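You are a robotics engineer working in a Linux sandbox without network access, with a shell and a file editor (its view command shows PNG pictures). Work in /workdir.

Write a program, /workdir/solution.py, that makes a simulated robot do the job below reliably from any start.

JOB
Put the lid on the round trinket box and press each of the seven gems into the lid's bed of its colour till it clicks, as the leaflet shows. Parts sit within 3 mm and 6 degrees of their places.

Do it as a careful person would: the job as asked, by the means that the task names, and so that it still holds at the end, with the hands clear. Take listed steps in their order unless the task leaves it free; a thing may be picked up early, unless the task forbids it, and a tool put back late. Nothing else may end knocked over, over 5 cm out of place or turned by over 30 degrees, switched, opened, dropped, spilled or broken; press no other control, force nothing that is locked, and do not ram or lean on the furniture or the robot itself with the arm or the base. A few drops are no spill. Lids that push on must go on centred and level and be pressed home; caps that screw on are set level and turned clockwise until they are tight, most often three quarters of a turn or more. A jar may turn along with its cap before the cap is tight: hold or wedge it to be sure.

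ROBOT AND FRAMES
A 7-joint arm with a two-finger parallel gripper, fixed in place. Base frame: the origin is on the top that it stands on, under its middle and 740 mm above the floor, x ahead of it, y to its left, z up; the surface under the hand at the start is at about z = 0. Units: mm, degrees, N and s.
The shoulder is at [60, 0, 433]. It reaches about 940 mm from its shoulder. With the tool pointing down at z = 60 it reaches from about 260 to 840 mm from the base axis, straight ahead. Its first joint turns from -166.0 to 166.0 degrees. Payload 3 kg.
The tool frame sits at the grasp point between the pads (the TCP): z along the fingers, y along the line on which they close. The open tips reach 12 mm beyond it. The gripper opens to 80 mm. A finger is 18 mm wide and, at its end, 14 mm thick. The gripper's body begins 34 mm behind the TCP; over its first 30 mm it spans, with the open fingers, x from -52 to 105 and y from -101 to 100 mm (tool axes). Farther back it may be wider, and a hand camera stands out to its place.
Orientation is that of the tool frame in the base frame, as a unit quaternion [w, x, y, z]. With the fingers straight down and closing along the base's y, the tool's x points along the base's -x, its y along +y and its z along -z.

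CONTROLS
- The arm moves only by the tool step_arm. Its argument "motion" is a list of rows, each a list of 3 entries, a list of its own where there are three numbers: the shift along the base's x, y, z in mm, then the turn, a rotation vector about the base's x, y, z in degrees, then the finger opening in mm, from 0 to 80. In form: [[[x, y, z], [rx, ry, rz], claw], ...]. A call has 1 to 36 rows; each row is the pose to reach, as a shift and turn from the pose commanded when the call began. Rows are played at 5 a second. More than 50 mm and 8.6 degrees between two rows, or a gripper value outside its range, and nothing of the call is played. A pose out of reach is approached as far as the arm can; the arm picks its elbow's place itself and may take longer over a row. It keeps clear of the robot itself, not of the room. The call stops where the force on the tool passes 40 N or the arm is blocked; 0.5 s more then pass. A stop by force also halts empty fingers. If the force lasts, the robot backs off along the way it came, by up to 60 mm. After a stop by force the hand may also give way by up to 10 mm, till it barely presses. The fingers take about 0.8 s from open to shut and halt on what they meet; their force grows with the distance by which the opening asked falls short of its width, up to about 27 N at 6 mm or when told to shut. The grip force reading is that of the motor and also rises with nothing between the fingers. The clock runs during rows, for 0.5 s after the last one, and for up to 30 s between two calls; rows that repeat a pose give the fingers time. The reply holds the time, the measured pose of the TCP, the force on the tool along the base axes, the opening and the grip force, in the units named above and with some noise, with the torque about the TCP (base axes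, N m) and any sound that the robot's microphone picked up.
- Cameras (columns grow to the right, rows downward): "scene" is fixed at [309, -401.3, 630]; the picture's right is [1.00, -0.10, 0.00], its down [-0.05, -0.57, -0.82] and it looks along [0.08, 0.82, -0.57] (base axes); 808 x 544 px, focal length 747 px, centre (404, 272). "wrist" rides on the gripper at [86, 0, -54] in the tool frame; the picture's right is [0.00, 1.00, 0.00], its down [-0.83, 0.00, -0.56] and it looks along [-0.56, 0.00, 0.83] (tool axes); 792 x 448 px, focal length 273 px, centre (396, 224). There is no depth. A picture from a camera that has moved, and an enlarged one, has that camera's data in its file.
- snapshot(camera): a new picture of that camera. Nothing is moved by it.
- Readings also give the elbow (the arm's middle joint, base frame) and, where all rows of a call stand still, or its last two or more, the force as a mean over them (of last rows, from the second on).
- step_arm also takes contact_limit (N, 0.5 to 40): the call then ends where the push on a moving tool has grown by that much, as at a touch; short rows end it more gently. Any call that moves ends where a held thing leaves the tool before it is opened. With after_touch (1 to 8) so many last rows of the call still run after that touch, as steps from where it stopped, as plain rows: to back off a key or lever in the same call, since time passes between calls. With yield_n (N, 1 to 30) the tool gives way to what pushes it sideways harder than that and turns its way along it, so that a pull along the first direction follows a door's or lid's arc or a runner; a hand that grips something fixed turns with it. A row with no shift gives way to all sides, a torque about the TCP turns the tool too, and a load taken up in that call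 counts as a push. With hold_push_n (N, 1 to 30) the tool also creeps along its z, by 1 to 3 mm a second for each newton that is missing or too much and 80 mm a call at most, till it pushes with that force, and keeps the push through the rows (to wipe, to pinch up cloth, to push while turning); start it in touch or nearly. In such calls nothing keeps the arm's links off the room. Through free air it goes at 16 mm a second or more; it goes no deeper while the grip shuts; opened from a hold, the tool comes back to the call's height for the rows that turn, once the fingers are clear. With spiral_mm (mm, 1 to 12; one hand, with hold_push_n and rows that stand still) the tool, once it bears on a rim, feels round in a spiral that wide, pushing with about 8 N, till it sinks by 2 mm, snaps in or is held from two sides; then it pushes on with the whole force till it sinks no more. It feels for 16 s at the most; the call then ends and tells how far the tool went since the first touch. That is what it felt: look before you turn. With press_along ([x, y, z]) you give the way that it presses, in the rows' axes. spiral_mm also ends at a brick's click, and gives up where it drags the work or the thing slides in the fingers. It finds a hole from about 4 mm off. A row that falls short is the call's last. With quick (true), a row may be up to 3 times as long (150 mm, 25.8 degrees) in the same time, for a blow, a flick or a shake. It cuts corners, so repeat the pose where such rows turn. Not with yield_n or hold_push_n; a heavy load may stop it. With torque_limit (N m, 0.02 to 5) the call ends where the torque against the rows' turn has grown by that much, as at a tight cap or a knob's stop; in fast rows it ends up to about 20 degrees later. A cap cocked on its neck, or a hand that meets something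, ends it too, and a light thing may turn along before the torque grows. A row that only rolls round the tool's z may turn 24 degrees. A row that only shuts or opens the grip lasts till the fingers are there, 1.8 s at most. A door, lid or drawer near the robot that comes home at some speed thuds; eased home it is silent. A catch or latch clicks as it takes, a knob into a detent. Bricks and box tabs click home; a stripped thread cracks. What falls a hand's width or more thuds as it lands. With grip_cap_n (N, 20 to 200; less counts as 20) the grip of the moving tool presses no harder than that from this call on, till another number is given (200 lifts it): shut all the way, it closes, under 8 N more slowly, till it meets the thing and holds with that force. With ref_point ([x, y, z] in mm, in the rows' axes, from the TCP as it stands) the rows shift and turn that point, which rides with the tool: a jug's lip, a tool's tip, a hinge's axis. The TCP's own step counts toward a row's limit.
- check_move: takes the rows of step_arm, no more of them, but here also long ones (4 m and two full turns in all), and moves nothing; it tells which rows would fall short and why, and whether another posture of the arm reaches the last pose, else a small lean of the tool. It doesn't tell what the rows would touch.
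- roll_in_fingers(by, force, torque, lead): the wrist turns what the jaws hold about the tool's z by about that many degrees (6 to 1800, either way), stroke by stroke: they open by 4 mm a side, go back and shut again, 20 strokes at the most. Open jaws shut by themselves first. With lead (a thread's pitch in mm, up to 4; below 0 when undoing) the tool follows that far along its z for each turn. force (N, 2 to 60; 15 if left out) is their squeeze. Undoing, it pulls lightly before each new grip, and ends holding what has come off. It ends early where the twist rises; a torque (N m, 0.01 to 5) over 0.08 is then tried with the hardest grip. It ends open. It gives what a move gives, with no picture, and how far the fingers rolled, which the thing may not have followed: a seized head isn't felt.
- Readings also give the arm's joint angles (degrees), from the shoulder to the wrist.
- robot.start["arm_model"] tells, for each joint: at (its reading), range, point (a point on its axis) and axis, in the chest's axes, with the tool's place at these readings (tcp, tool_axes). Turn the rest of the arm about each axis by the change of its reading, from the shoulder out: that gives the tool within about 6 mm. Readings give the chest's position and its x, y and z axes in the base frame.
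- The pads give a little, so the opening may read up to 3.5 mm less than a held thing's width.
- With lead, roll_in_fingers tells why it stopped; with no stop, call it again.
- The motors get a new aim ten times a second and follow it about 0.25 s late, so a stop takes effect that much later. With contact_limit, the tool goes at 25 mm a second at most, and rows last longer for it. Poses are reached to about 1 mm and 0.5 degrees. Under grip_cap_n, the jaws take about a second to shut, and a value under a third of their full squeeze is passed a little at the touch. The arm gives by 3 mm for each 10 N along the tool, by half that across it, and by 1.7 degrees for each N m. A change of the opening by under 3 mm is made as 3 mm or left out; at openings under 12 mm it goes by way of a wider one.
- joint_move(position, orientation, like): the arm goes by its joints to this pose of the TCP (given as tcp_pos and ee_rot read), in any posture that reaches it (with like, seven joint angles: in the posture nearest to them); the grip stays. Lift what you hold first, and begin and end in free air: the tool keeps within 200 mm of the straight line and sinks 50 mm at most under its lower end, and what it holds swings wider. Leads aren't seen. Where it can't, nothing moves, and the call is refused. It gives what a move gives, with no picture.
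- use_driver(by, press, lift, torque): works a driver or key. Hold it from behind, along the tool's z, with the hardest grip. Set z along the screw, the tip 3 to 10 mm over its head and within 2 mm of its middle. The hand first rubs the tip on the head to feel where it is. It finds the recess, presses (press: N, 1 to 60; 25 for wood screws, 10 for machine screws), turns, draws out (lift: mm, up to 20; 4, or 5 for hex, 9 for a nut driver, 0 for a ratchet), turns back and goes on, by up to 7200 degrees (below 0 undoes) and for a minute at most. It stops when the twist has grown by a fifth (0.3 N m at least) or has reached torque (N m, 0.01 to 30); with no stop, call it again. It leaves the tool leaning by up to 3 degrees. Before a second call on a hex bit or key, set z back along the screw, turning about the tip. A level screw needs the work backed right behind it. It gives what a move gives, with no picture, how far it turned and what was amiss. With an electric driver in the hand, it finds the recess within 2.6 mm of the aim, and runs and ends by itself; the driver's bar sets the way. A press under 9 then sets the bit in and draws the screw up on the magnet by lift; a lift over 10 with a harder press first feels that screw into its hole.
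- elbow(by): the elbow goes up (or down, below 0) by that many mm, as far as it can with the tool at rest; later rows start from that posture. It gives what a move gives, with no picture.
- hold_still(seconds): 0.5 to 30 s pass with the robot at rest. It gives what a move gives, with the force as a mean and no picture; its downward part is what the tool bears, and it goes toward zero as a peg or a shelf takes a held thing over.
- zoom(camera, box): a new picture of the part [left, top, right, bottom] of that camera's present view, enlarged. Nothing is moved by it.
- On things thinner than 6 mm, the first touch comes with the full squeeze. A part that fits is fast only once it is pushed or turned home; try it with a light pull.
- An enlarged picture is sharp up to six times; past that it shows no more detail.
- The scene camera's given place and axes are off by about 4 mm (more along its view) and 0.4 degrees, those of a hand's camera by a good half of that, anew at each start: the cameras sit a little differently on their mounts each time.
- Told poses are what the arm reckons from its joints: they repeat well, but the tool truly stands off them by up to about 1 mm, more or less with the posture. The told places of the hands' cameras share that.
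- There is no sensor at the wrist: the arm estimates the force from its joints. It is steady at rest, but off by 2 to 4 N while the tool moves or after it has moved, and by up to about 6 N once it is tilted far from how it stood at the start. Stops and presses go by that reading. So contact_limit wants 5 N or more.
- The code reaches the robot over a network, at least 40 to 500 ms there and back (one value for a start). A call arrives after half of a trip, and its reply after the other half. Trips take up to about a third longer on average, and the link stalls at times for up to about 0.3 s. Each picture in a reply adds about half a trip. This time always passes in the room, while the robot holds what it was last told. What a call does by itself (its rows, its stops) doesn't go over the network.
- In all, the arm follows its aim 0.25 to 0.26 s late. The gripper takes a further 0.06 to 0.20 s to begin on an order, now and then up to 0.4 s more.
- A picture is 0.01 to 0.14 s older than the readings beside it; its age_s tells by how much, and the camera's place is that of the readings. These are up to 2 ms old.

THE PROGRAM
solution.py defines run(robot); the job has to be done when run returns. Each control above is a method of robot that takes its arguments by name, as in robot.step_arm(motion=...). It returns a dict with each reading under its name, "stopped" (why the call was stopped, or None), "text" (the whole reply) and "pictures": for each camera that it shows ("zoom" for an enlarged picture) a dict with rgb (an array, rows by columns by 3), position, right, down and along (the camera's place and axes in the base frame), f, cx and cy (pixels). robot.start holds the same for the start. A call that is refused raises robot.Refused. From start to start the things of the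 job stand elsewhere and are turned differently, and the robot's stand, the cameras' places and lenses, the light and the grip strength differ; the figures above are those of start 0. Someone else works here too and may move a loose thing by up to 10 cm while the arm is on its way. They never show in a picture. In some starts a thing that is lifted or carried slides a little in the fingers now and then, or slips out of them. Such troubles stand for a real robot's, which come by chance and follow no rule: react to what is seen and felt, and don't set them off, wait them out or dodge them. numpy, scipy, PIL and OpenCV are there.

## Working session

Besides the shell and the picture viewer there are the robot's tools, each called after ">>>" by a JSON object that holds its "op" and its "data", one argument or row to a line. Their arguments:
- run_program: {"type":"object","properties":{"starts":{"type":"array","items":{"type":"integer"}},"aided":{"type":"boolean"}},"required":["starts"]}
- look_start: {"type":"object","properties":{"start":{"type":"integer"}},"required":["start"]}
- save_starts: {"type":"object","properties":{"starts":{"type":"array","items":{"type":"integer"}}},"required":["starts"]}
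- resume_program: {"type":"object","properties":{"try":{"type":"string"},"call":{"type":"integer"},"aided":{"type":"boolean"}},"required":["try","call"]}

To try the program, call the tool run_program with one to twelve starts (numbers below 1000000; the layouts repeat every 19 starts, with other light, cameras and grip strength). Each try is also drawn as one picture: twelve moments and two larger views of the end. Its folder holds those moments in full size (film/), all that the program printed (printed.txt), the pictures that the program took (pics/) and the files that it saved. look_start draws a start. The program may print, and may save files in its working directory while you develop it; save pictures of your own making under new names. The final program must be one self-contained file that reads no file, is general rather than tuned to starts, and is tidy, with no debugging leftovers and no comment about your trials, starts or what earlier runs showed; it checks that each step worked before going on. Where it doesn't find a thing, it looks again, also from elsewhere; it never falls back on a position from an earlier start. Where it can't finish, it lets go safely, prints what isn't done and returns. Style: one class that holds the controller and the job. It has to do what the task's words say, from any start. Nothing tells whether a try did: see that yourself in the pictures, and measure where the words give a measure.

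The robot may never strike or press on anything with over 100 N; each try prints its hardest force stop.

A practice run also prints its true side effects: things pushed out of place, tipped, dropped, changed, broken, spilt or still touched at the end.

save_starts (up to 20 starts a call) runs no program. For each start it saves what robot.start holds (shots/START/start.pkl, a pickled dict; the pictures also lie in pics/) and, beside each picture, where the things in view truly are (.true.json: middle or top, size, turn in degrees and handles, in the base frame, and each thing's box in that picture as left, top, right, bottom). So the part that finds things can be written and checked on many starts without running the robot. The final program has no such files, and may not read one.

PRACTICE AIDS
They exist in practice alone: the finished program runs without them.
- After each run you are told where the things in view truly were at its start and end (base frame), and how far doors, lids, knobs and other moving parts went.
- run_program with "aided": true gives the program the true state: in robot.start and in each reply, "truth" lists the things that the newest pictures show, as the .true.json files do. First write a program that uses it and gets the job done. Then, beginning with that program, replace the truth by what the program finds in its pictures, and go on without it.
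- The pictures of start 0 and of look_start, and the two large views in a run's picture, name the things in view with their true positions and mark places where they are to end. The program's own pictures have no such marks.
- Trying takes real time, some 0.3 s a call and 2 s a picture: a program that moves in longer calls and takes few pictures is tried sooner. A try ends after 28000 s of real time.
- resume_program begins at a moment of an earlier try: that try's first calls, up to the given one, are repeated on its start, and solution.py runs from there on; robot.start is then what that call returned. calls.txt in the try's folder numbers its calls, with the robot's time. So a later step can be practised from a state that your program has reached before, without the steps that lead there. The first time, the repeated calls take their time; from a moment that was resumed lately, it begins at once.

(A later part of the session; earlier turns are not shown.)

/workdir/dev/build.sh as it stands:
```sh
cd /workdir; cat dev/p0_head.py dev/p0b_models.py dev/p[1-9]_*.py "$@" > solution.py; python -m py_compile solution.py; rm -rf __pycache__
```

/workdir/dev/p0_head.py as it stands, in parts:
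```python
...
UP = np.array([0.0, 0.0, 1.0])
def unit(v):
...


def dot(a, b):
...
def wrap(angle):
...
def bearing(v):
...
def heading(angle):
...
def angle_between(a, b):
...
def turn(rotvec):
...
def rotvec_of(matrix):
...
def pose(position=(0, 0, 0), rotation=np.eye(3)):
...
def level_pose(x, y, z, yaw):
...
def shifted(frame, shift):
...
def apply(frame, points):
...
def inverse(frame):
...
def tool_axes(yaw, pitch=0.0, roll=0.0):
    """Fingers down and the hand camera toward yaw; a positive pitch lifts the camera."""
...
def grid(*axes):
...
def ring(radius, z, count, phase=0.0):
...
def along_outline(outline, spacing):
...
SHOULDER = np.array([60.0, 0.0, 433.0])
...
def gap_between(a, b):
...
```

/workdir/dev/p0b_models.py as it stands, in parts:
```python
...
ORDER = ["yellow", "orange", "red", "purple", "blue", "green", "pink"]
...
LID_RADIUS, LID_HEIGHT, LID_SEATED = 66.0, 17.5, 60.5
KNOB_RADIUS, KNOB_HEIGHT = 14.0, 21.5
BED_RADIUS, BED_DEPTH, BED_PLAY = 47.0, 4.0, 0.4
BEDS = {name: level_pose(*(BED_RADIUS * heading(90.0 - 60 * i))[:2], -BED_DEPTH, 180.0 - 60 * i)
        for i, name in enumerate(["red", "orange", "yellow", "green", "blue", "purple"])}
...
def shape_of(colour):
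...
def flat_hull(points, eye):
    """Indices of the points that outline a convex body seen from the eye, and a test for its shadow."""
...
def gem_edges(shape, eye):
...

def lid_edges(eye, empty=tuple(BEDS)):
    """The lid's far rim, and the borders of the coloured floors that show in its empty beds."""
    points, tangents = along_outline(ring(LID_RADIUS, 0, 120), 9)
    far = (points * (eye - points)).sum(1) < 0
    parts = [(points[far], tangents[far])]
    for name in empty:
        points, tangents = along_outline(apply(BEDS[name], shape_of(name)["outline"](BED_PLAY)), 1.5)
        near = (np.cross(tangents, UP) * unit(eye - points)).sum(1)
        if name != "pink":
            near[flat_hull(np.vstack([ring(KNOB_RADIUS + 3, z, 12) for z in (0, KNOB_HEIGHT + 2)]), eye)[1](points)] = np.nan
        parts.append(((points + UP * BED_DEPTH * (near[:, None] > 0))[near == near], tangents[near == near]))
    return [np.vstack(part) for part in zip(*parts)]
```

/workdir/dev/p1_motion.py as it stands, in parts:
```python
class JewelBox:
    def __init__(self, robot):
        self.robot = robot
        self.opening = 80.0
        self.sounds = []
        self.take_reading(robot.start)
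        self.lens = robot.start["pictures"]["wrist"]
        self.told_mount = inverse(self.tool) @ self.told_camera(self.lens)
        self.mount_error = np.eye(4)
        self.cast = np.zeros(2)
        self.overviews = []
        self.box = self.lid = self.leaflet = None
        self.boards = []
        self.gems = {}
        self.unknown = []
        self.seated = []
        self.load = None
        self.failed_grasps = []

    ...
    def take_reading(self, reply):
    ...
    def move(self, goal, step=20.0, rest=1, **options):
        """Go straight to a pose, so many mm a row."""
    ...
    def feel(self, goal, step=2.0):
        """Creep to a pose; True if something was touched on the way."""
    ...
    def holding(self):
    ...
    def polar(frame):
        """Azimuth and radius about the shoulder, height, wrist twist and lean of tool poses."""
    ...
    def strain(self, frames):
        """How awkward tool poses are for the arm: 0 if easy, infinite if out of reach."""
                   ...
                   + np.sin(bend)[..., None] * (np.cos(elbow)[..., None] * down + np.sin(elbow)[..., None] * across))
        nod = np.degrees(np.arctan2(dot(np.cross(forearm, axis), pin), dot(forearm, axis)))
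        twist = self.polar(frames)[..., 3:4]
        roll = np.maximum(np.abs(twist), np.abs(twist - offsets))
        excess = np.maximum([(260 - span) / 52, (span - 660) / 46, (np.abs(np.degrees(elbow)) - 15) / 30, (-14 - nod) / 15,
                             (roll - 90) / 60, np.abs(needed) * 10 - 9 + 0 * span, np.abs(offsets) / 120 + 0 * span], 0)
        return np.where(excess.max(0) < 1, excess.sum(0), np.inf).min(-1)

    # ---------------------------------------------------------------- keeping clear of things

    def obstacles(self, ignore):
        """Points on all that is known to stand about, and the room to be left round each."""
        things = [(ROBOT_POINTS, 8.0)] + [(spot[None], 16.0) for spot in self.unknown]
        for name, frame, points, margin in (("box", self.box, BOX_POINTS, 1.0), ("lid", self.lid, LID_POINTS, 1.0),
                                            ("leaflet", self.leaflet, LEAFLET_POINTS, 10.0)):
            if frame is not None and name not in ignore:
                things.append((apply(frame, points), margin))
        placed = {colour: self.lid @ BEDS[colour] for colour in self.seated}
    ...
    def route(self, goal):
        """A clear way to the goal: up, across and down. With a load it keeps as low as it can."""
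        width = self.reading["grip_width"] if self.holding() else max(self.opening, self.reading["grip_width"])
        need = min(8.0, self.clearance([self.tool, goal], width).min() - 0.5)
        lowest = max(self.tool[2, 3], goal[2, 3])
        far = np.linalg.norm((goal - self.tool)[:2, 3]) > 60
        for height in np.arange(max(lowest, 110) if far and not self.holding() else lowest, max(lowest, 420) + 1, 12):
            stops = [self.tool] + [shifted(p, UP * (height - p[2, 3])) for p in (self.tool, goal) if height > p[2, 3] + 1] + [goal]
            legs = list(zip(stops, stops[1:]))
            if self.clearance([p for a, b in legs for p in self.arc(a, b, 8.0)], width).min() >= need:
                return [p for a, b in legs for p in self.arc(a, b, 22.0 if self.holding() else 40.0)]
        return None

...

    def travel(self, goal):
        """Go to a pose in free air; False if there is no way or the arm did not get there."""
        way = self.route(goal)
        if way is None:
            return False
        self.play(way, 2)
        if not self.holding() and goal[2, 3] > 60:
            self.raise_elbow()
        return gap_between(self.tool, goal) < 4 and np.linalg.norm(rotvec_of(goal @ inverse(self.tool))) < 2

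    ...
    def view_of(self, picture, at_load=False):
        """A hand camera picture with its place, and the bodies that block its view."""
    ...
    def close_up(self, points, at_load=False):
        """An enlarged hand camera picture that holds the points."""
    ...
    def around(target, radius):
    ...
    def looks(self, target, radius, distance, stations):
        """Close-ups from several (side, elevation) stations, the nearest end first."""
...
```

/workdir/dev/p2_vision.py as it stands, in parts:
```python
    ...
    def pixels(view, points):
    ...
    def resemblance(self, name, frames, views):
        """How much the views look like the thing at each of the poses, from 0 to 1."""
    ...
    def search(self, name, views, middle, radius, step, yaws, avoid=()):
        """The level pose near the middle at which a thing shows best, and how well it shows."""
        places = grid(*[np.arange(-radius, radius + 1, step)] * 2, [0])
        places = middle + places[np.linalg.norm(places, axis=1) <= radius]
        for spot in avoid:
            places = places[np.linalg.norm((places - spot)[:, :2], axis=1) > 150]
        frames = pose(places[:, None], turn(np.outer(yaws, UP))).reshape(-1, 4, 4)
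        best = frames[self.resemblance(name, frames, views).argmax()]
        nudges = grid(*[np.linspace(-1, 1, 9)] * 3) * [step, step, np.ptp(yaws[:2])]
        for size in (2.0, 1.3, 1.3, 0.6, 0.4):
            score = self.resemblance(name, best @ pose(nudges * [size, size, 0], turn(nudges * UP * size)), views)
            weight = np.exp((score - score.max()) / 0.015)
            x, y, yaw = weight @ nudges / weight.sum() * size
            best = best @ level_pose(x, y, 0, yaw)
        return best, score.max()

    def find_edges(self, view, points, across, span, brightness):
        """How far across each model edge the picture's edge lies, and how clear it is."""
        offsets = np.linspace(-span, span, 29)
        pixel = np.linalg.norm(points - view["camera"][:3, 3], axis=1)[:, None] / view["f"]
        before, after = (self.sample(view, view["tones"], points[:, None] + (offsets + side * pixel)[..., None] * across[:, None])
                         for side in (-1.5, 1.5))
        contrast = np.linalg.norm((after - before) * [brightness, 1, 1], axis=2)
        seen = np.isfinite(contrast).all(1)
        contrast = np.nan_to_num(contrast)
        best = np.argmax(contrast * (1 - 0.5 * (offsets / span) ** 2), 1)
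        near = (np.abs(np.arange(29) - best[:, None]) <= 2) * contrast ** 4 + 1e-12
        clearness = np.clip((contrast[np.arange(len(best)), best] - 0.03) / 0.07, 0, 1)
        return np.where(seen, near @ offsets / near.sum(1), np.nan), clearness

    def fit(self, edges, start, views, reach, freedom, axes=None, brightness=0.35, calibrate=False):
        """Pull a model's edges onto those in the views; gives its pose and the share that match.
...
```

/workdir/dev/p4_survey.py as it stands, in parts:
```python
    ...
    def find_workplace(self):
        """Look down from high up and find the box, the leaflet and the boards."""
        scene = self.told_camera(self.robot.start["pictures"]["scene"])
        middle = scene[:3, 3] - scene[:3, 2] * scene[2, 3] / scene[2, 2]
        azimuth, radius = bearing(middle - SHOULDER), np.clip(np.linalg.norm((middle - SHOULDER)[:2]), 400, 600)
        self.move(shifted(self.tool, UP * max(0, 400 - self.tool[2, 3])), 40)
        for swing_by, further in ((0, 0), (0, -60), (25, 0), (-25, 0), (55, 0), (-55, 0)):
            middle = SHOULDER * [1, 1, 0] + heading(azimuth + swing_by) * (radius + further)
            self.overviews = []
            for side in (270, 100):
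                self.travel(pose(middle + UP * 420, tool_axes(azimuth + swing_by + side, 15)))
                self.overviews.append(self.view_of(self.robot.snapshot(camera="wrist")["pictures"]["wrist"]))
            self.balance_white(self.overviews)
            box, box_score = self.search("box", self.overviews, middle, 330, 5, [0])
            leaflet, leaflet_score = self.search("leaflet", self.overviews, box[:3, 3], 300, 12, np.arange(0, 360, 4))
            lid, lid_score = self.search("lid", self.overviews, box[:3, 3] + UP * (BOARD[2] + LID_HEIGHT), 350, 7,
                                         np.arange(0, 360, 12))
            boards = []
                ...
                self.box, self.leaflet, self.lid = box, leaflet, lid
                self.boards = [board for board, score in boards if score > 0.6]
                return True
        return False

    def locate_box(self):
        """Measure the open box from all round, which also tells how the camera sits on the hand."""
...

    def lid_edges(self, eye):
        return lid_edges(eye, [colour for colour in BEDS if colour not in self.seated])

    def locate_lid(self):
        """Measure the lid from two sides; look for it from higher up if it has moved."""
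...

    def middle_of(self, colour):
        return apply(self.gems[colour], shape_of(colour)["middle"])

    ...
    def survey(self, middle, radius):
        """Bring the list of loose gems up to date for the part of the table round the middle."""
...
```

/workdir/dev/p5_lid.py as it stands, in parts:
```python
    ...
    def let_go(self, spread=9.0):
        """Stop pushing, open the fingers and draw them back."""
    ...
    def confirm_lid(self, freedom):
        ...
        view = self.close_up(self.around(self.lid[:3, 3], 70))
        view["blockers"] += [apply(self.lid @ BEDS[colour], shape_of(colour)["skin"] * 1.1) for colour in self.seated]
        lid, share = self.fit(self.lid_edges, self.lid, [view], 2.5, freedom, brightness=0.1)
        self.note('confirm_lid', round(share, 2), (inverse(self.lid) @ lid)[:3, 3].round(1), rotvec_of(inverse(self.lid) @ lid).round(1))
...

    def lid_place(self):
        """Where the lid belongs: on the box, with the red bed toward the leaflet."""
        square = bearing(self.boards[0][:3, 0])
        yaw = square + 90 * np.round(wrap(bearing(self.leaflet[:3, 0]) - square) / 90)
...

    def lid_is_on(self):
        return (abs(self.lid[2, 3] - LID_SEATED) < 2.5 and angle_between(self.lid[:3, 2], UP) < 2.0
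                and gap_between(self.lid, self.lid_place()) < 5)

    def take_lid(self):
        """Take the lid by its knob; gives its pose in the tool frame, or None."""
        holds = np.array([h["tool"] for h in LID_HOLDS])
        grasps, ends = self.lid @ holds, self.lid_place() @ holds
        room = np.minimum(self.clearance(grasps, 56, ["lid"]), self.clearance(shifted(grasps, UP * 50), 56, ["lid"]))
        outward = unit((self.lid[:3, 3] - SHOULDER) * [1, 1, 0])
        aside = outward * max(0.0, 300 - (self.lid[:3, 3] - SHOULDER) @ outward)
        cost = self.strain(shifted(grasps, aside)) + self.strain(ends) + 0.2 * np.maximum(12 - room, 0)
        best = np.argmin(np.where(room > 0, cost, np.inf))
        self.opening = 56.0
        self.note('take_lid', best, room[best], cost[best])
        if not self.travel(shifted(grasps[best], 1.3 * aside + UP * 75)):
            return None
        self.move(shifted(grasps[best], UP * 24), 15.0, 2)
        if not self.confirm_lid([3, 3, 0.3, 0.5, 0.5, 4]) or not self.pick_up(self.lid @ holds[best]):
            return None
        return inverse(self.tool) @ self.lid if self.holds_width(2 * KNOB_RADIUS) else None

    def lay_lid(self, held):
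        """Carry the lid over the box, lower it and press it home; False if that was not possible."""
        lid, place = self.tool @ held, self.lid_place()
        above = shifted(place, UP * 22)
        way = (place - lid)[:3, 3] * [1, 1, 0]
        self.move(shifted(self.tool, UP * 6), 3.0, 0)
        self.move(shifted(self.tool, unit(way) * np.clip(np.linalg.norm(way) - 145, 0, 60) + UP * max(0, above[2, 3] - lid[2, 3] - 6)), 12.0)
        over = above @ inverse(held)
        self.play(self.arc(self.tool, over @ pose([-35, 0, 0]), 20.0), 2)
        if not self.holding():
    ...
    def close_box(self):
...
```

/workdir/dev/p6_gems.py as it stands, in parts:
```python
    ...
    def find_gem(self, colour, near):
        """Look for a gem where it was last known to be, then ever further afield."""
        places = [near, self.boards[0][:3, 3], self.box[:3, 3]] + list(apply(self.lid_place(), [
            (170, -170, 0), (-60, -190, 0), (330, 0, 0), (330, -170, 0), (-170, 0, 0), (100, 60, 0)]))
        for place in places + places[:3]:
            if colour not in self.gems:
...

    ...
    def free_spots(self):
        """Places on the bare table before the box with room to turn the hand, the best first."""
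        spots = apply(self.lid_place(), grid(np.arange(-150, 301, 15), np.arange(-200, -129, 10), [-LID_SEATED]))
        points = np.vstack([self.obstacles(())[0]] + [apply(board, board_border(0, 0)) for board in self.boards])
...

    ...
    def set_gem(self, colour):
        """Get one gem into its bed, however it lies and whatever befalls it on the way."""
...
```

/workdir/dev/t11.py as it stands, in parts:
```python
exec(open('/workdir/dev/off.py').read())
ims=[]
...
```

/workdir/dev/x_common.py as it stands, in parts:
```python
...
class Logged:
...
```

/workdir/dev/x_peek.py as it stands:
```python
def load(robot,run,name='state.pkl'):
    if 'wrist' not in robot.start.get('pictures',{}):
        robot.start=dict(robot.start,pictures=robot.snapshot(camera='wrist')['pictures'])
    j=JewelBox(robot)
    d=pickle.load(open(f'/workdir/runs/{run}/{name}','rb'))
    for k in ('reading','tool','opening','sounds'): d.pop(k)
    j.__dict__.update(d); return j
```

View /workdir/runs/016_start37/film.png

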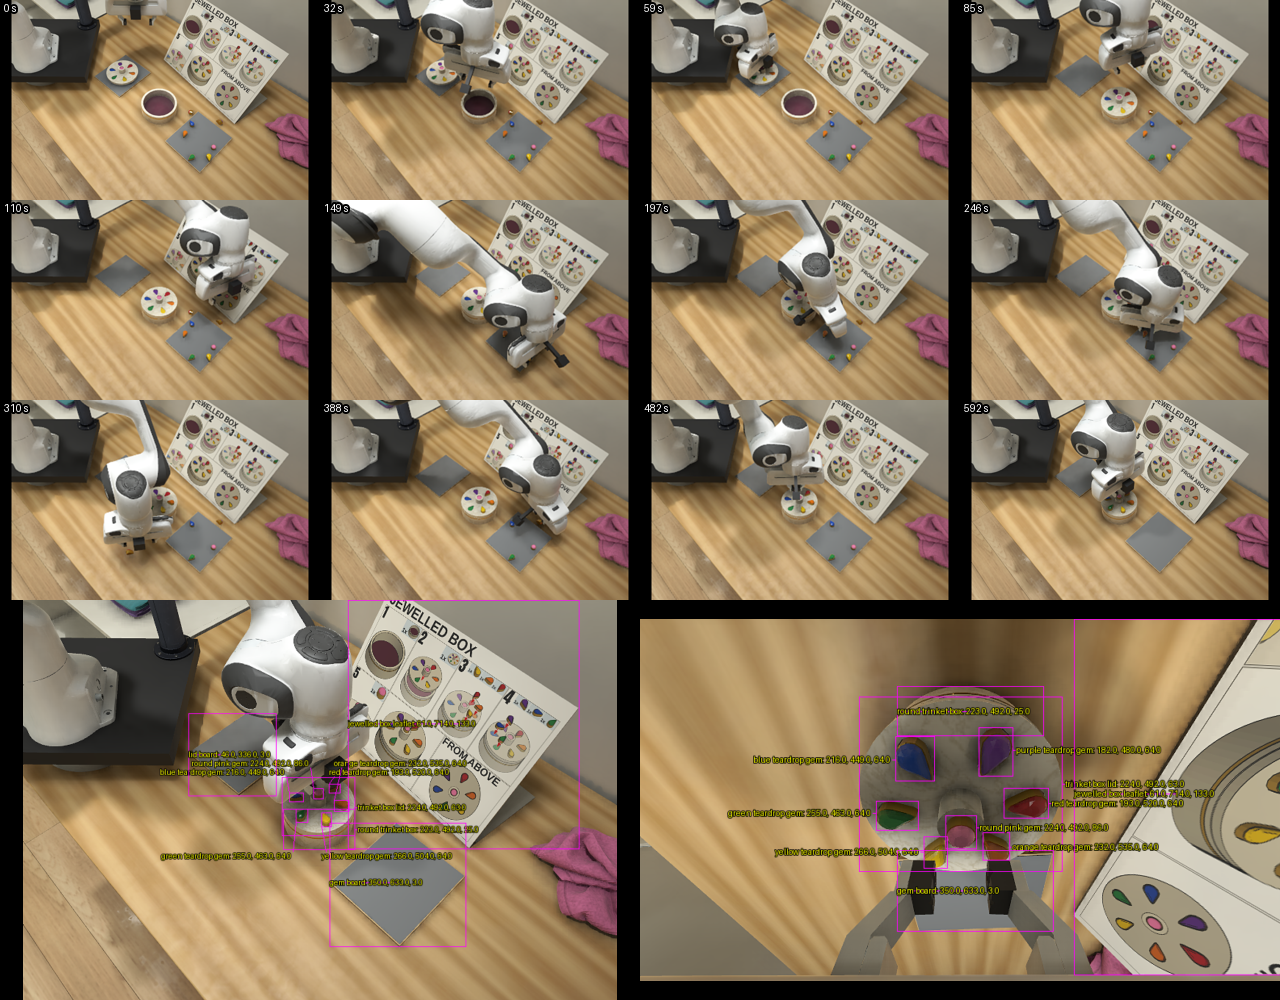

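```bash
cd /workdir; cp -r dev dev_backup_$(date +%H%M) 2>/dev/null; mkdir -p bak; mv dev_backup_* bak/; python - <<'E'
import re
def sub(f,a,b,n=1):
    s=open(f).read(); assert s.count(a)>=1,(f,a); open(f,'w').write(s.replace(a,b) if n==0 else s.replace(a,b,n))
f='dev/p1_motion.py'
sub(f,'''    # ---------------------------------------------------------------- keeping clear of things
''','''    def eased(self, frame):
        """The pose, moved toward or away from the shoulder if the arm reaches it more easily there."""
        shifts = np.arange(-160.0, 161.0, 10.0)
        options = shifted(frame, np.outer(shifts, unit((frame[:3, 3] - SHOULDER) * [1, 1, 0])))
        return options[np.argmin(np.minimum(self.strain(options), 9) + np.abs(shifts) / 150)]

    # ---------------------------------------------------------------- keeping clear of things
''')
sub(f,'''            stops = [self.tool] + [shifted(p, UP * (height - p[2, 3])) for p in (self.tool, goal) if height > p[2, 3] + 1] + [goal]
''','''            lifted = [self.eased(shifted(p, UP * (height - p[2, 3]))) for p in (self.tool, goal) if height > p[2, 3] + 1]
            stops = [self.tool] + lifted + [goal]
''')
sub(f,'''    def travel(self, goal):
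        """Go to a pose in free air; False if there is no way or the arm did not get there."""
        way = self.route(goal)
''','''    def untwist(self):
        """Bring a wrist that has flipped over back to its usual posture, high up and away from the leaflet."""
        self.move(self.eased(shifted(self.tool, UP * max(0, 220 - self.tool[2, 3]))))
        azimuth = bearing(self.tool[:3, 3] - SHOULDER)
        if self.leaflet is not None:
            azimuth += 15 * np.sign(wrap(azimuth - bearing(self.leaflet[:3, 3] - SHOULDER)))
        x, y, z, w = Rotation.from_matrix(tool_axes(azimuth + 225.0)).as_quat()
        place = SHOULDER * [1, 1, 0] + 460 * heading(azimuth) + 380 * UP
        try:
            self.take_reading(self.robot.joint_move(position=place.tolist(), orientation=[w, x, y, z],
                                                    like=[float(azimuth), 0, 0, 125, 0, 55, -45]))
        except self.robot.Refused as refusal:
            print("The wrist could not be turned back:", refusal)

    def travel(self, goal):
        """Go to a pose in free air; False if there is no way or the arm did not get there."""
        if abs(self.reading["joint angles"][4]) > 110 and self.tool[2, 3] > 60:
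            self.untwist()
        way = self.route(goal)
''')
E
cat > dev/x_t.py <<'E'
def run(robot):
    j=load(robot,'016_start22'); j.robot=Logged(robot,400)
    print(j.reading['joint angles'], j.tool[:3,3], j.polar(j.tool).round())
    j.box=pose([190.3,-455.4,0]); j.lid=level_pose(195,-244,23.8,-97)
    print(j.locate_box(), j.box[:3,3])
    print(j.close_box())
    print(open('log.txt').read()[:2500])
E
sh dev/build.sh dev/x_common.py dev/x_peek.py dev/x_t.py
```

```text
(no output)
```

>>> {"op": "resume_program", "data": {
  "try": "016_start22",
  "call": 60
}}

```text
start 22: the program ran to its end; ended at 226 s after 52 calls; force stops 0; side effects: none; picture: runs/020_start22/film.png
truly, at the start (base frame, mm): round trinket box middle [190.0, -455.0, 25.0], turned -90.0 degrees; trinket box lid middle [194.0, -230.0, 26.0], turned -97.0 degrees; red teardrop gem middle [282.0, -674.0, 14.0], turned 96.0 degrees; orange teardrop gem middle [214.0, -582.0, 14.0], turned -72.0 degrees; yellow teardrop gem middle [162.0, -597.0, 14.0], turned -165.0 degrees; green teardrop gem middle [260.0, -617.0, 14.0], turned -44.0 degrees; blue teardrop gem middle [124.0, -597.0, 14.0], turned 83.0 degrees; purple teardrop gem middle [135.0, -712.0, 14.0], turned 44.0 degrees; round pink gem middle [120.0, -671.0, 14.0], turned 169.0 degrees
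truly, at the end (base frame, mm): round trinket box middle [112.0, -462.0, 25.0], turned -91.0 degrees; trinket box lid middle [113.0, -462.0, 63.0], turned -90.0 degrees; red teardrop gem middle [282.0, -674.0, 14.0], turned 96.0 degrees; orange teardrop gem middle [214.0, -582.0, 14.0], turned -72.0 degrees; yellow teardrop gem middle [162.0, -597.0, 14.0], turned -165.0 degrees; green teardrop gem middle [260.0, -617.0, 14.0], turned -44.0 degrees; blue teardrop gem middle [124.0, -597.0, 14.0], turned 83.0 degrees; purple teardrop gem middle [135.0, -712.0, 14.0], turned 44.0 degrees; round pink gem middle [120.0, -671.0, 14.0], turned 169.0 degrees; gem board middle [200.0, -645.0, 3.0], turned -90.0 degrees; lid board middle [194.0, -230.0, 3.0], turned -97.0 degrees; jewelled box leaflet middle [459.0, -418.0, 133.0], turned -91.0 degrees
 129.3 step_arm {'motion': (3, [0.0, 0.0, 22.0], [0.0, -0.0, 0.0], 80.0)} -> [223.7, -360.9, 202.2] pol [-66, 396, -88, 0, 0] q [-83, 25, 21, 124, 164, -33, -121] w 80.1 F [0.0, 0.6, -0.2]  REACH 
2 134.2 joint_move {'position': [135.11794865283997, -453.82517976660273, 380.0], 'orientation': [np.float64(1.8719209246199077e-17), np.float64(0.305707886702225), np.float64(0.9521253530959354), np.float64(5.830086330279904e-17)], 'like': [-80.60151425233843, 0, 0, 125, 0, 55, -45]} -> [135.1, -454.0, 380.0] pol [-81, 460, 0, 0, 0] q [-80, -11, 0, 139, 0, 52, -45] w 80.1 F [2.5, 1.1, -1.1]   
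3 138.8 step_arm {'motion': (19, [101.0, -13.0, -181.0], [0.0, 0.0, -83.0], 80.0)} -> [236.1, -467.0, 199.3] pol [-69, 499, -95, 0, 0] q [-78, 16, 8, 137, -5, 27, 53] w 80.1 F [0.2, -0.7, -0.3]   
5 142.0 step_arm {'motion': (10, [-55.0, 32.0, -0.0], [-0.0, -0.0, 55.0], 80.0)} -> [180.9, -434.9, 198.9] pol [-74, 451, -34, 0, 0] q [-90, 11, 14, 147, -7, 23, -6] w 80.1 F [0.0, -1.5, -0.7]   
7 146.0 step_arm {'motion': (14, [-12.0, -26.0, 0.0], [-0.0, 0.0, 80.0], 80.0)} -> [168.4, -461.4, 198.5] pol [-77, 474, 48, 0, 0] q [-104, 15, 25, 142, -15, 25, -82] w 80.1 F [1.7, 0.7, -2.0]   
9 149.0 step_arm {'motion': (9, [56.0, -27.0, 1.0], [0.0, 0.0, 45.0], 80.0)} -> [224.5, -488.4, 199.9] pol [-71, 515, 87, 0, 0] q [-107, 22, 33, 133, -24, 31, -115] w 80.1 F [-1.3, 0.8, 0.0]   
10 150.4 elbow {'by': 200} -> [225.1, -488.3, 199.6] pol [-71, 515, 87, 0, 0] q [-96, 20, 23, 134, -16, 29, -121] w 80.1 F [-1.1, 0.8, 0.1]  REACH 
12 154.5 step_arm {'motion': (13, [-90.0, 17.0, 124.0], [-10.0, 12.0, -45.0], 80.0)} -> [133.8, -471.0, 323.6] pol [-81, 477, 52, -4, 14] q [-99, -3, 22, 140, -20, 43, -79] w 80.1 F [2.0, 0.0, 0.2]   
14 159.5 step_arm {'motion': (19, [154.0, 21.0, -0.0], [0.0, -0.0, -110.0], 80.0)} -> [288.4, -449.5, 323.3] pol [-63, 504, -76, 15, -1] q [-93, 9, 28, 124, 4, 62, 27] w 80.1 F [-0.1, -0.6, -1.7]   
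16 163.1 step_arm {'motion': (12, [-132.0, -31.0, -124.0], [-14.0, 6.0, -34.0], 80.0)} -> [155.8, -481.2, 199.3] pol [-79, 491, -95, 0, 0] q [-98, 16, 18, 139, -11, 26, 58] w 80.1 F [0.9, 1.5, -0.1]   
18 166.3 step_arm {'motion': (10, [-49.0, 41.0, -0.0], [0.0, 0.0, 55.0], 80.0)} -> [106.7, -440.4, 199.0] pol [-84, 443, -35, 0, 0] q [-113, 11, 27, 148, -13, 23, -1] w 80.1 F [2.3, -0.3, -0.8]   
20 170.3 step_arm {'motion': (14, [-16.0, -24.0, 0.0], [0.0, -0.0, 80.0], 80.0)} -> [90.0, -464.5, 198.6] pol [-86, 465, 48, 0, 0] q [-127, 16, 37, 143, -22, 25, -77] w 80.1
```

```bash
cd /workdir; python - <<'E'
def sub(f,a,b,n=1):
    s=open(f).read(); assert s.count(a)>=1,(f,a); open(f,'w').write(s.replace(a,b) if n==0 else s.replace(a,b,n))
sub('dev/p1_motion.py','''        x, y, z, w = Rotation.from_matrix(tool_axes(azimuth + 225.0)).as_quat()
''','''        orientation = np.roll(Rotation.from_matrix(tool_axes(azimuth + 225.0)).as_quat(), 1)
''')
sub('dev/p1_motion.py','orientation=[w, x, y, z]','orientation=orientation.tolist()')
sub('dev/p1_motion.py','''        self.box = self.lid = self.leaflet = None
''','''        self.box = self.lid = self.leaflet = self.row = None
''')
sub('dev/p1_motion.py','''        self.seated = []
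''','''        self.seated = []
        self.clicked_in = set()
''')
f='dev/p4_survey.py'
sub(f,'''                self.boards = [board for board, score in boards if score > 0.6]
''','''                self.boards = [board for board, score in boards if score > 0.6]
                square = bearing(self.boards[0][:3, 0])
                self.row = level_pose(*self.boards[0][:3, 3], square + 90 * np.round(wrap(bearing(leaflet[:3, 0]) - square) / 90))
''')
s=open(f).read()
a=s.index('    def locate_lid(self):'); b=s.index('    def middle_of(self')
s=s[:a]+'''    def lid_is_on(self):
        return abs(self.lid[2, 3] - LID_SEATED) < 2.0 and angle_between(self.lid[:3, 2], UP) < 2.0

    def hide_seated(self, view):
        bodies = [apply(self.lid @ BEDS[colour], shape_of(colour)["skin"] * 1.1) for colour in self.seated]
        return {key: view[key] for key in ("rgb", "f", "centre", "camera")} | {"blockers": view["blockers"] + bodies}

    def locate_lid(self):
        """Measure the lid from all round, however it lies; look for it from higher up if it has moved."""
        for attempt in range(4):
            if attempt:
                views = self.looks(self.lid[:3, 3], 170, 370, [(110, 70), (270, 70)])
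                found = [self.search("lid", views, self.lid[:3, 3] * [1, 1, 0] + UP * z, 160, 6, np.arange(0, 360, 10))
                         for z in (LID_HEIGHT + 3, 42, LID_SEATED + 3) if views]
                self.lid = max(found, key=lambda f: f[1])[0] if found else self.lid
            views = self.looks(self.lid[:3, 3], 72, 230, [(110, 62), (290, 62)] + [(200, 62)] * min(attempt, 1))
            if not views:
                continue
            for spread in ([0] * 6, [8, 8, 8, 6, 6, 8], [20, 20, 20, 35, 35, 15]):
                guess = self.polish("lid", views, self.lid, spread)[0] if any(spread) else self.lid
                lid, share = max((self.fit(self.lid_edges, guess, views, reach, [10, 10, 10, 6, 6, 10], brightness=0.1)
                                  for reach in (2.5, 5)), key=lambda f: f[1])
                self.note('locate_lid', spread, round(share, 2), guess[:3, 3].round(1), lid[:3, 3].round(1), round(angle_between(lid[:3, 2], UP), 1))
                if share > 0.6:
                    self.lid = lid
                    if self.lid_is_on():
                        self.box = pose(lid[:3, 3] * [1, 1, 0])
                    return views
        return None

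'''+s[b:]
s=s.replace('''    def hide_seated(self, view):
        bodies = [apply(self.lid @ BEDS[colour], shape_of(colour)["skin"] * 1.1) for colour in self.seated]
        return {key: view[key] for key in ("rgb", "f", "centre", "camera")} | {"blockers": view["blockers"] + bodies}

''','')
s=s.replace('''    def lid_edges(self, eye):
        return lid_edges(eye, [colour for colour in BEDS if colour not in self.seated])
''','''    def lid_edges(self, eye):
        return lid_edges(eye, self.seated)
''')
open(f,'w').write(s)

f='dev/p0b_models.py'
s=open(f).read()
a=s.index('def lid_edges(eye')
s=s[:a]+'''def seated_edges(colour, eye):
    """The edges of what shows of a gem that sits in its bed."""
    shape = shape_of(colour)
    return gem_edges(dict(shape, setting=np.maximum(shape["setting"], [-np.inf, -np.inf, BED_DEPTH])), eye)


def lid_edges(eye, seated):
    """The lid's far rim, the seated gems and the borders of the coloured floors of the empty beds."""
    points, tangents = along_outline(ring(LID_RADIUS, 0, 120), 9)
    far = dot(points, eye - points) < 0
    parts = [(points[far], tangents[far])]
    behind_knob = flat_hull(np.vstack([ring(KNOB_RADIUS + 3, z, 12) for z in (0, KNOB_HEIGHT + 2)]), eye)[1]
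    for name, bed in BEDS.items():
        if name in seated:
            points, tangents = seated_edges(name, apply(inverse(bed), eye))
            points, tangents = apply(bed, points[::2]), tangents[::2] @ bed[:3, :3].T
        else:
            points, tangents = along_outline(apply(bed, shape_of(name)["outline"](BED_PLAY)), 1.5)
            points = points + UP * BED_DEPTH * (dot(np.cross(tangents, UP), eye - points)[:, None] > 0)
        seen = ~behind_knob(points) | (name == "pink")
        parts.append((points[seen], tangents[seen]))
    return [np.vstack(part) for part in zip(*parts)]
'''
open(f,'w').write(s)

f='dev/p2_vision.py'
s=open(f).read()
a=s.index('        best = frames[self.resemblance(name, frames, views).argmax()]'); b=s.index('    def find_edges')
s=s[:a]+'''        best = frames[self.resemblance(name, frames, views).argmax()]
        return self.polish(name, views, best, [2 * step, 2 * step, 0, 0, 0, 2 * np.ptp(yaws[:2])])

    def polish(self, name, views, frame, spread):
        """Move a pose to where the thing shows best; spread is how far it may be off along and about its axes."""
        nudges = np.random.default_rng(0).uniform(-1, 1, (6 ** np.count_nonzero(spread) + 800, 6)) * spread
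        for size in (1.0, 0.65, 0.65, 0.3, 0.2):
            score = self.resemblance(name, frame @ pose(size * nudges[:, :3], turn(size * nudges[:, 3:])), views)
            weight = np.exp((score - score.max()) / 0.015)
            step = weight @ nudges / weight.sum() * size
            frame = frame @ pose(step[:3], turn(step[3:]))
        return frame, score.max()

'''+s[b:]
open(f,'w').write(s)

f='dev/p5_lid.py'
s=open(f).read()
a=s.index('        square = bearing(self.boards[0][:3, 0])'); b=s.index('    def take_lid')
s=s[:a]+'''        return level_pose(*self.box[:2, 3], LID_SEATED, bearing(self.row[:3, 0]))

'''+s[b:]
s=s.replace('''        view["blockers"] += [apply(self.lid @ BEDS[colour], shape_of(colour)["skin"] * 1.1) for colour in self.seated]
''','')
open(f,'w').write(s)

f='dev/p6_gems.py'
sub(f,'''        places = [near, self.boards[0][:3, 3], self.box[:3, 3]] + list(apply(self.lid_place(), [
            (170, -170, 0), (-60, -190, 0), (330, 0, 0), (330, -170, 0), (-170, 0, 0), (100, 60, 0)]))
''','''        places = [near, self.row[:3, 3], self.box[:3, 3]] + list(apply(self.row, [
            (-20, -180, 0), (-250, -200, 0), (140, -10, 0), (140, -180, 0), (-360, -10, 0), (-90, 50, 0)]))
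''')
sub(f,'''apply(self.lid_place(), grid(np.arange(-150, 301, 15), np.arange(-200, -129, 10), [-LID_SEATED]))''','''apply(self.row, grid(np.arange(-340, 111, 15), np.arange(-210, -139, 10), [0]))''')
E
cat > dev/p7_job.py <<'E'

    # ---------------------------------------------------------------- the job

    def in_bed(self, colour, views):
        """True if the views show the gem sitting square in its bed."""
        bed = self.lid @ BEDS[colour]
        frame, share = max((self.fit(partial(seated_edges, colour), shifted(bed, UP * z), views, 1.5, [1, 1, 2, 3, 3, 2])
                            for z in (0, 2)), key=lambda f: f[1])
        self.note('in_bed', colour, round(share, 2), (inverse(bed) @ frame)[:3, 3].round(1), rotvec_of(inverse(bed) @ frame).round(1))
        return share > 0.5 and gap_between(frame, bed) < 3 and angle_between(frame[:3, 2], bed[:3, 2]) < 6

    def check_work(self):
        """Look the lid over; a gem that is not seen in its bed no longer counts as seated."""
        if not self.locate_lid():
            return
        for colour in list(self.seated):
            place = apply(self.lid @ BEDS[colour], shape_of(colour)["middle"])
            self.in_bed(colour, [self.close_up(self.around(place, 25))])

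    def release(self):
        """Set down whatever is still held, and take the hand clear."""
        if self.holding():
            self.feel(shifted(self.tool, -UP * (self.tool[2, 3] - 10)), 4.0)
            self.let_go(20.0)
        self.load = None
        self.move(self.eased(shifted(self.tool, UP * max(0, 200 - self.tool[2, 3]))))

    def work(self):
        if not (self.find_workplace() and self.locate_box() and self.close_box()):
            return
        self.survey(self.row[:3, 3], 160)
        self.dump('state.pkl')
        for _ in range(1):
            for colour in ORDER:
                if colour not in self.seated:
                    self.set_gem(colour)
            self.check_work()
            if len(self.seated) == len(ORDER):
                return

    def run(self):
        self.work()
        self.release()
        undone = [] if self.lid is not None and self.lid_is_on() else ["the lid is not on the box"]
        undone += [f"the {colour} gem is not in its bed" for colour in ORDER if colour not in self.seated]
        print("Not done: " + "; ".join(undone) + "." if undone else "The lid is on and all seven gems are in their beds.")


def run(robot):
    JewelBox(robot).run()
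E
cat > dev/x_common.py <<'E'

import pickle, time, json
_OUT=[]
def _note(j,*a):
    r=j.reading
    if not _OUT: _OUT.append(open('notes.txt','w'))
    print(f"[{r['time_s']:.0f} #{getattr(j.robot,'n',0)}]",*a,'| F',np.round(r.get('mean force',r['force'])).astype(int).tolist(),'w',r['grip_width'],(r['stopped'] or '')[:50],r.get('heard',''),flush=True,file=_OUT[0])
JewelBox.note=_note
def desc(c,G):
    return f"{c} {apply(G,shape_of(c)['middle']).round(1)} tilt {angle_between(G[:3,2],UP):.0f} low {apply(G,shape_of(c)['skin'])[:,2].min():.1f}"
def dump(j,name):
    d={k:v for k,v in j.__dict__.items() if k not in('robot','overviews') and not callable(v)}
    d['overviews']=[{k:v[k] for k in ('rgb','f','centre','told','camera','tool','blockers')} for v in j.overviews]
    pickle.dump(d,open(name,'wb'))
JewelBox.dump=dump
class Logged:
    def __init__(s,robot,limit=2500,hook=None): s.r=robot; s.start=robot.start; s.Refused=robot.Refused; s.n=0; s.f=open('log.txt','w'); s.limit=limit; s.hook=hook; s.truth={}
    def raw(s,name,**k):
        r=getattr(s.r,name)(**k); s.n+=1
        a={x:(y if x!='motion' else (len(y),np.round(y[-1][0]).tolist(),np.round(y[-1][1]).tolist(),y[-1][2])) for x,y in k.items()}
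        for t in r.get('truth') or []:
            if 'gem' in t['name'] and 'board' not in t['name'] or 'trinket' in t['name']:
                v=(t['centre'],t.get('yaw'),t.get('tilt'))
                if s.truth.get(t['name'])!=v: print('   TRUTH',t['name'],*v,file=s.f)
                s.truth[t['name']]=v
        if 'tcp_pos' in r and name not in('zoom','snapshot'):
            w,x,y,z=r['ee_rot']; T=pose(r['tcp_pos'],Rotation.from_quat([x,y,z,w]).as_matrix())
            print(s.n,r['time_s'],name,a,'->',r['tcp_pos'],'pol',JewelBox.polar(T)[[0,1,3,4,5]].round().astype(int).tolist(),'q',np.round(r['joint angles']).astype(int).tolist(),'w',r['grip_width'],'F',r['force'],(r['stopped'] or '')[:60],'REACH' if 'out of reach' in r['text'] else '',r.get('heard',''),file=s.f,flush=True)
            if r['time_s']>s.limit: raise RuntimeError('too long')
        else: print(s.n,name,file=s.f)
        return r
    def __getattr__(s,name):
        def call(**k):
            return (s.hook and name=='step_arm' and s.hook(s,k)) or s.raw(name,**k)
        return call
def run(robot):
    JewelBox(Logged(robot)).run()
E
cat > dev/x_drop.py <<'E'
# practice only: drops what is carried, to exercise the recoveries
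def run(robot):
    rng=np.random.default_rng(int(abs(robot.start['pictures']['scene']['rgb'].astype(int).sum()))%100000)
    left=dict(lid=DROPS['lid'],gem=DROPS['gem'])
    def hook(s,k):
        rows=k['motion']
        if not j.holding() or len(k)>1 or len(rows)<4 or rows[-1][2]!=0: return None
        kind='lid' if j.reading['grip_width']>25.5 and not j.lid_is_on() else 'gem'
        if left[kind]<=0: return None
        P=j.tool[:3,3]+np.array([r[0] for r in rows]); d=np.linalg.norm((P-j.box[:3,3])[:,:2],axis=1)
        lo,hi=DROPS[kind+'_zone']
        ok=np.nonzero((d>=lo)&(d<hi)&(P[:,2]>72))[0]
        if not len(ok) or rng.random()>DROPS['p_'+kind]: return None
        i=int(rng.choice(ok)); left[kind]-=1
        s.raw('step_arm',motion=rows[:i+1]+[rows[i]])
        w=j.reading['grip_width']+8
        s.raw('step_arm',motion=[[[0,0,0],[0,0,0],w]]*3)
        j.take_reading(s.raw('step_arm',motion=[[[0,0,8],[0,0,0],w],[[0,0,16],[0,0,0],w]]))
        r=s.raw('step_arm',motion=[[[0,0,0],[0,0,0],0]]*3)
        j.note('#### DROPPED',kind,P[i].round(),'d',round(d[i])); j.dump(f'drop_{s.n}.pkl')
        return dict(r,stopped='the held thing left the tool')
    j=JewelBox(Logged(robot,DROPS.get('limit',2500),hook)); j.run()
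E
echo "DROPS=dict(lid=2,gem=4,lid_zone=(0,125),gem_zone=(0,75),p_lid=1,p_gem=0.6,limit=1300)" > dev/x_cfg.py
sh dev/build.sh dev/x_common.py dev/x_cfg.py dev/x_drop.py; cat > dev/off2.py <<'E'
import pickle, json, glob, numpy as np, cv2, time
D='/workdir/dev/'
exec(''.join(open(f).read() for f in [D+'p0_head.py',D+'p0b_models.py']+sorted(glob.glob(D+'p[1-9]_*.py'))+[D+'x_common.py']))
np.set_printoptions(precision=2,suppress=True,linewidth=200)
JewelBox.note=lambda j,*a: print('   ',*a)
def load(run,name='state.pkl'):
    j=JewelBox.__new__(JewelBox); j.failed_grasps=[]; j.__dict__.update(pickle.load(open(f'/workdir/runs/{run}/{name}','rb'))); return j
def view(j,run,n,width=80.,**k):
    f=glob.glob(f'/workdir/runs/{run}/pics/{n:03d}_*.json')[0]; d=json.load(open(f))
    d['rgb']=cv2.imread(f[:-4]+'png')[...,::-1].copy(); j.reading=dict(j.reading,grip_width=width)
    return j.view_of(d,**k)
def draw(j,v,edges,F,col=(0,255,255),im=None):
    im=v['rgb'].copy() if im is None else im
    P,_=edges(apply(inverse(F),v['camera'][:3,3]))
    for p in j.pixels(v,apply(F,P)): cv2.circle(im,tuple(np.round(p*16).astype(int)),24,col,-1,cv2.LINE_AA,4)
    return im
E
```

```text
(no output)
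```

>>> {"op": "run_program", "data": {
  "starts": [2,3,5,12],
  "aided": true
}}

```text
start 2: the program ran to its end; ended at 881 s after 506 calls; force stops 0; side effects: none; picture: runs/021_start2/film.png
truly, at the start (base frame, mm): round trinket box middle [190.0, -405.0, 25.0], turned -90.0 degrees; trinket box lid middle [192.0, -208.0, 26.0], turned -96.0 degrees; red teardrop gem middle [255.0, -595.0, 14.0], turned -90.0 degrees; orange teardrop gem middle [201.0, -544.0, 14.0], turned -30.0 degrees; yellow teardrop gem middle [184.0, -648.0, 14.0], turned 105.0 degrees; green teardrop gem middle [116.0, -551.0, 14.0], turned -156.0 degrees; blue teardrop gem middle [284.0, -508.0, 11.0], turned -163.0 degrees; purple teardrop gem middle [243.0, -662.0, 14.0], turned -17.0 degrees; round pink gem middle [118.0, -634.0, 14.0], turned 41.0 degrees; jewelled box leaflet middle [482.0, -394.0, 133.0], turned -85.0 degrees; lid board middle [192.0, -208.0, 3.0], turned -96.0 degrees
truly, at the end (base frame, mm): round trinket box middle [190.0, -406.0, 25.0], turned -90.0 degrees; trinket box lid middle [189.0, -406.0, 63.0], turned -91.0 degrees; red teardrop gem middle [232.0, -406.0, 66.0], turned -91.0 degrees; orange teardrop gem middle [215.0, -441.0, 66.0], turned -83.0 degrees; yellow teardrop gem middle [166.0, -443.0, 66.0], turned -92.0 degrees; green teardrop gem middle [147.0, -406.0, 64.0], turned -91.0 degrees; blue teardrop gem middle [167.0, -369.0, 64.0], turned -89.0 degrees; purple teardrop gem middle [213.0, -369.0, 64.0], turned -91.0 degrees; round pink gem middle [189.0, -406.0, 86.0], turned 40.0 degrees; gem board middle [200.0, -595.0, 3.0], turned -90.0 degrees; lid board middle [192.0, -208.0, 3.0],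 turned -96.0 degrees; jewelled box leaflet middle [482.0, -394.0, 133.0], turned -85.0 degrees
Not done: the yellow gem is not in its bed; the orange gem is not in its bed; the red gem is not in its bed.

start 3: the program ran to its end; ended at 231 s after 123 calls; force stops 0; side effects: none; picture: runs/021_start3/film.png
truly, at the start (base frame, mm): round trinket box middle [190.0, -455.0, 25.0], turned -90.0 degrees; trinket box lid middle [194.0, -230.0, 26.0], turned -96.0 degrees; red teardrop gem middle [282.0, -674.0, 14.0], turned 96.0 degrees; orange teardrop gem middle [215.0, -582.0, 14.0], turned -72.0 degrees; yellow teardrop gem middle [162.0, -597.0, 14.0], turned -165.0 degrees; green teardrop gem middle [260.0, -617.0, 14.0], turned -44.0 degrees; blue teardrop gem middle [125.0, -597.0, 14.0], turned 83.0 degrees; purple teardrop gem middle [135.0, -712.0, 14.0], turned 44.0 degrees; round pink gem middle [120.0, -671.0, 14.0], turned 170.0 degrees; lid board middle [194.0, -230.0, 3.0], turned -96.0 degrees
truly, at the end (base frame, mm): round trinket box middle [190.0, -455.0, 25.0], turned -90.0 degrees; trinket box lid middle [200.0, -335.0, 47.0], turned -95.0 degrees; red teardrop gem middle [282.0, -674.0, 14.0], turned 96.0 degrees; orange teardrop gem middle [215.0, -582.0, 14.0], turned -72.0 degrees; yellow teardrop gem middle [162.0, -597.0, 14.0], turned -165.0 degrees; green teardrop gem middle [260.0, -617.0, 14.0], turned -44.0 degrees; blue teardrop gem middle [125.0, -597.0, 14.0], turned 83.0 degrees; purple teardrop gem middle [135.0, -712.0, 14.0], turned 44.0 degrees; round pink gem middle [120.0, -671.0, 14.0], turned 170.0 degrees; lid board middle [194.0, -230.0, 3.0], turned -96.0 degrees; jewelled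 box leaflet middle [459.0, -418.0, 133.0], turned -91.0 degrees; gem board middle [200.0, -645.0, 3.0], turned -90.0 degrees
Not done: the lid is not on the box; the yellow gem is not in its bed; the orange gem is not in its bed; the red gem is not in its bed; the purple gem is not in its bed; the blue gem is not in its bed; the green gem is not in its bed; the pink gem is not in its bed.

start 5: the program ran to its end; ended at 169 s after 86 calls; force stops 0; side effects: none; picture: runs/021_start5/film.png
truly, at the start (base frame, mm): round trinket box middle [240.0, -405.0, 25.0], turned -90.0 degrees; trinket box lid middle [250.0, -151.0, 26.0], turned -101.0 degrees; red teardrop gem middle [300.0, -558.0, 14.0], turned -81.0 degrees; orange teardrop gem middle [322.0, -646.0, 14.0], turned 63.0 degrees; yellow teardrop gem middle [244.0, -685.0, 9.0], turned 19.0 degrees; green teardrop gem middle [206.0, -644.0, 14.0], turned 111.0 degrees; blue teardrop gem middle [164.0, -655.0, 14.0], turned -163.0 degrees; purple teardrop gem middle [339.0, -596.0, 14.0], turned -16.0 degrees; round pink gem middle [185.0, -574.0, 14.0], turned -147.0 degrees
truly, at the end (base frame, mm): round trinket box middle [240.0, -405.0, 25.0], turned -90.0 degrees; trinket box lid middle [264.0, -399.0, 70.0], turned -92.0 degrees; red teardrop gem middle [300.0, -558.0, 14.0], turned -81.0 degrees; orange teardrop gem middle [322.0, -646.0, 14.0], turned 63.0 degrees; yellow teardrop gem middle [244.0, -685.0, 9.0], turned 19.0 degrees; green teardrop gem middle [206.0, -644.0, 14.0], turned 111.0 degrees; blue teardrop gem middle [164.0, -655.0, 14.0], turned -163.0 degrees; purple teardrop gem middle [339.0, -596.0, 14.0], turned -16.0 degrees; round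 pink gem middle [185.0, -574.0, 14.0], turned -147.0 degrees; jewelled box leaflet middle [507.0, -415.0, 133.0], turned -92.0 degrees; gem board middle [250.0, -595.0, 3.0], turned -90.0 degrees; pink t-shirt middle [513.0, -861.0, 26.0], its own corners (two of the hem, then the upper outer ends) [[530.0, -868.0, 1.0], [496.0, -810.0, 1.0], [474.0, -774.0, 5.0], [579.0, -934.0, 1.0]], the middle of its top edge [512.0, -746.0, 1.0], 24% lying open
Not done: the lid is not on the box; the yellow gem is not in its bed; the orange gem is not in its bed; the red gem is not in its bed; the purple gem is not in its bed; the blue gem is not in its bed; the green gem is not in its bed; the pink gem is not in its bed.

start 12: the program ran to its end; ended at 882 s after 492 calls; force stops 0; side effects: none; picture: runs/021_start12/film.png
truly, at the start (base frame, mm): round trinket box middle [448.0, 182.0, 25.0], turned 3.0 degrees; trinket box lid middle [223.0, 141.0, 26.0], turned 18.0 degrees; red teardrop gem middle [691.0, 61.0, 14.0], turned -20.0 degrees; orange teardrop gem middle [603.0, 103.0, 14.0], turned -177.0 degrees; yellow teardrop gem middle [632.0, 236.0, 14.0], turned -14.0 degrees; green teardrop gem middle [644.0, 188.0, 14.0], turned -12.0 degrees; blue teardrop gem middle [622.0, 51.0, 8.0], turned 114.0 degrees; purple teardrop gem middle [586.0, 166.0, 14.0], turned -158.0 degrees; round pink gem middle [733.0, 110.0, 11.0], turned 85.0 degrees
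truly, at the end (base frame, mm): round trinket box middle [448.0, 182.0, 25.0], turned 3.0 degrees; trinket box lid middle [449.0, 182.0, 63.0], turned 0.0 degrees; red teardrop gem middle [449.0, 225.0, 66.0], turned 3.0 degrees; orange teardrop gem middle [486.0, 205.0, 66.0], turned 1.0 degrees; yellow teardrop gem middle [487.0, 160.0, 66.0], turned 1.0 degrees; green teardrop gem middle [449.0, 140.0, 64.0], turned -1.0 degrees; blue teardrop gem middle [412.0, 159.0, 64.0], turned 1.0 degrees; purple teardrop gem middle [412.0, 205.0, 66.0], turned 0.0 degrees; round pink gem middle [449.0, 182.0, 86.0], turned 79.0 degrees; jewelled box leaflet middle [450.0, 407.0, 133.0], turned -4.0 degrees; gem board middle [645.0, 150.0, 3.0], turned 0.0 degrees; lid board middle [223.0, 141.0, 3.0], turned 18.0 degrees
Not done: the yellow gem is not in its bed; the orange gem is not in its bed; the red gem is not in its bed; the purple gem is not in its bed.
```

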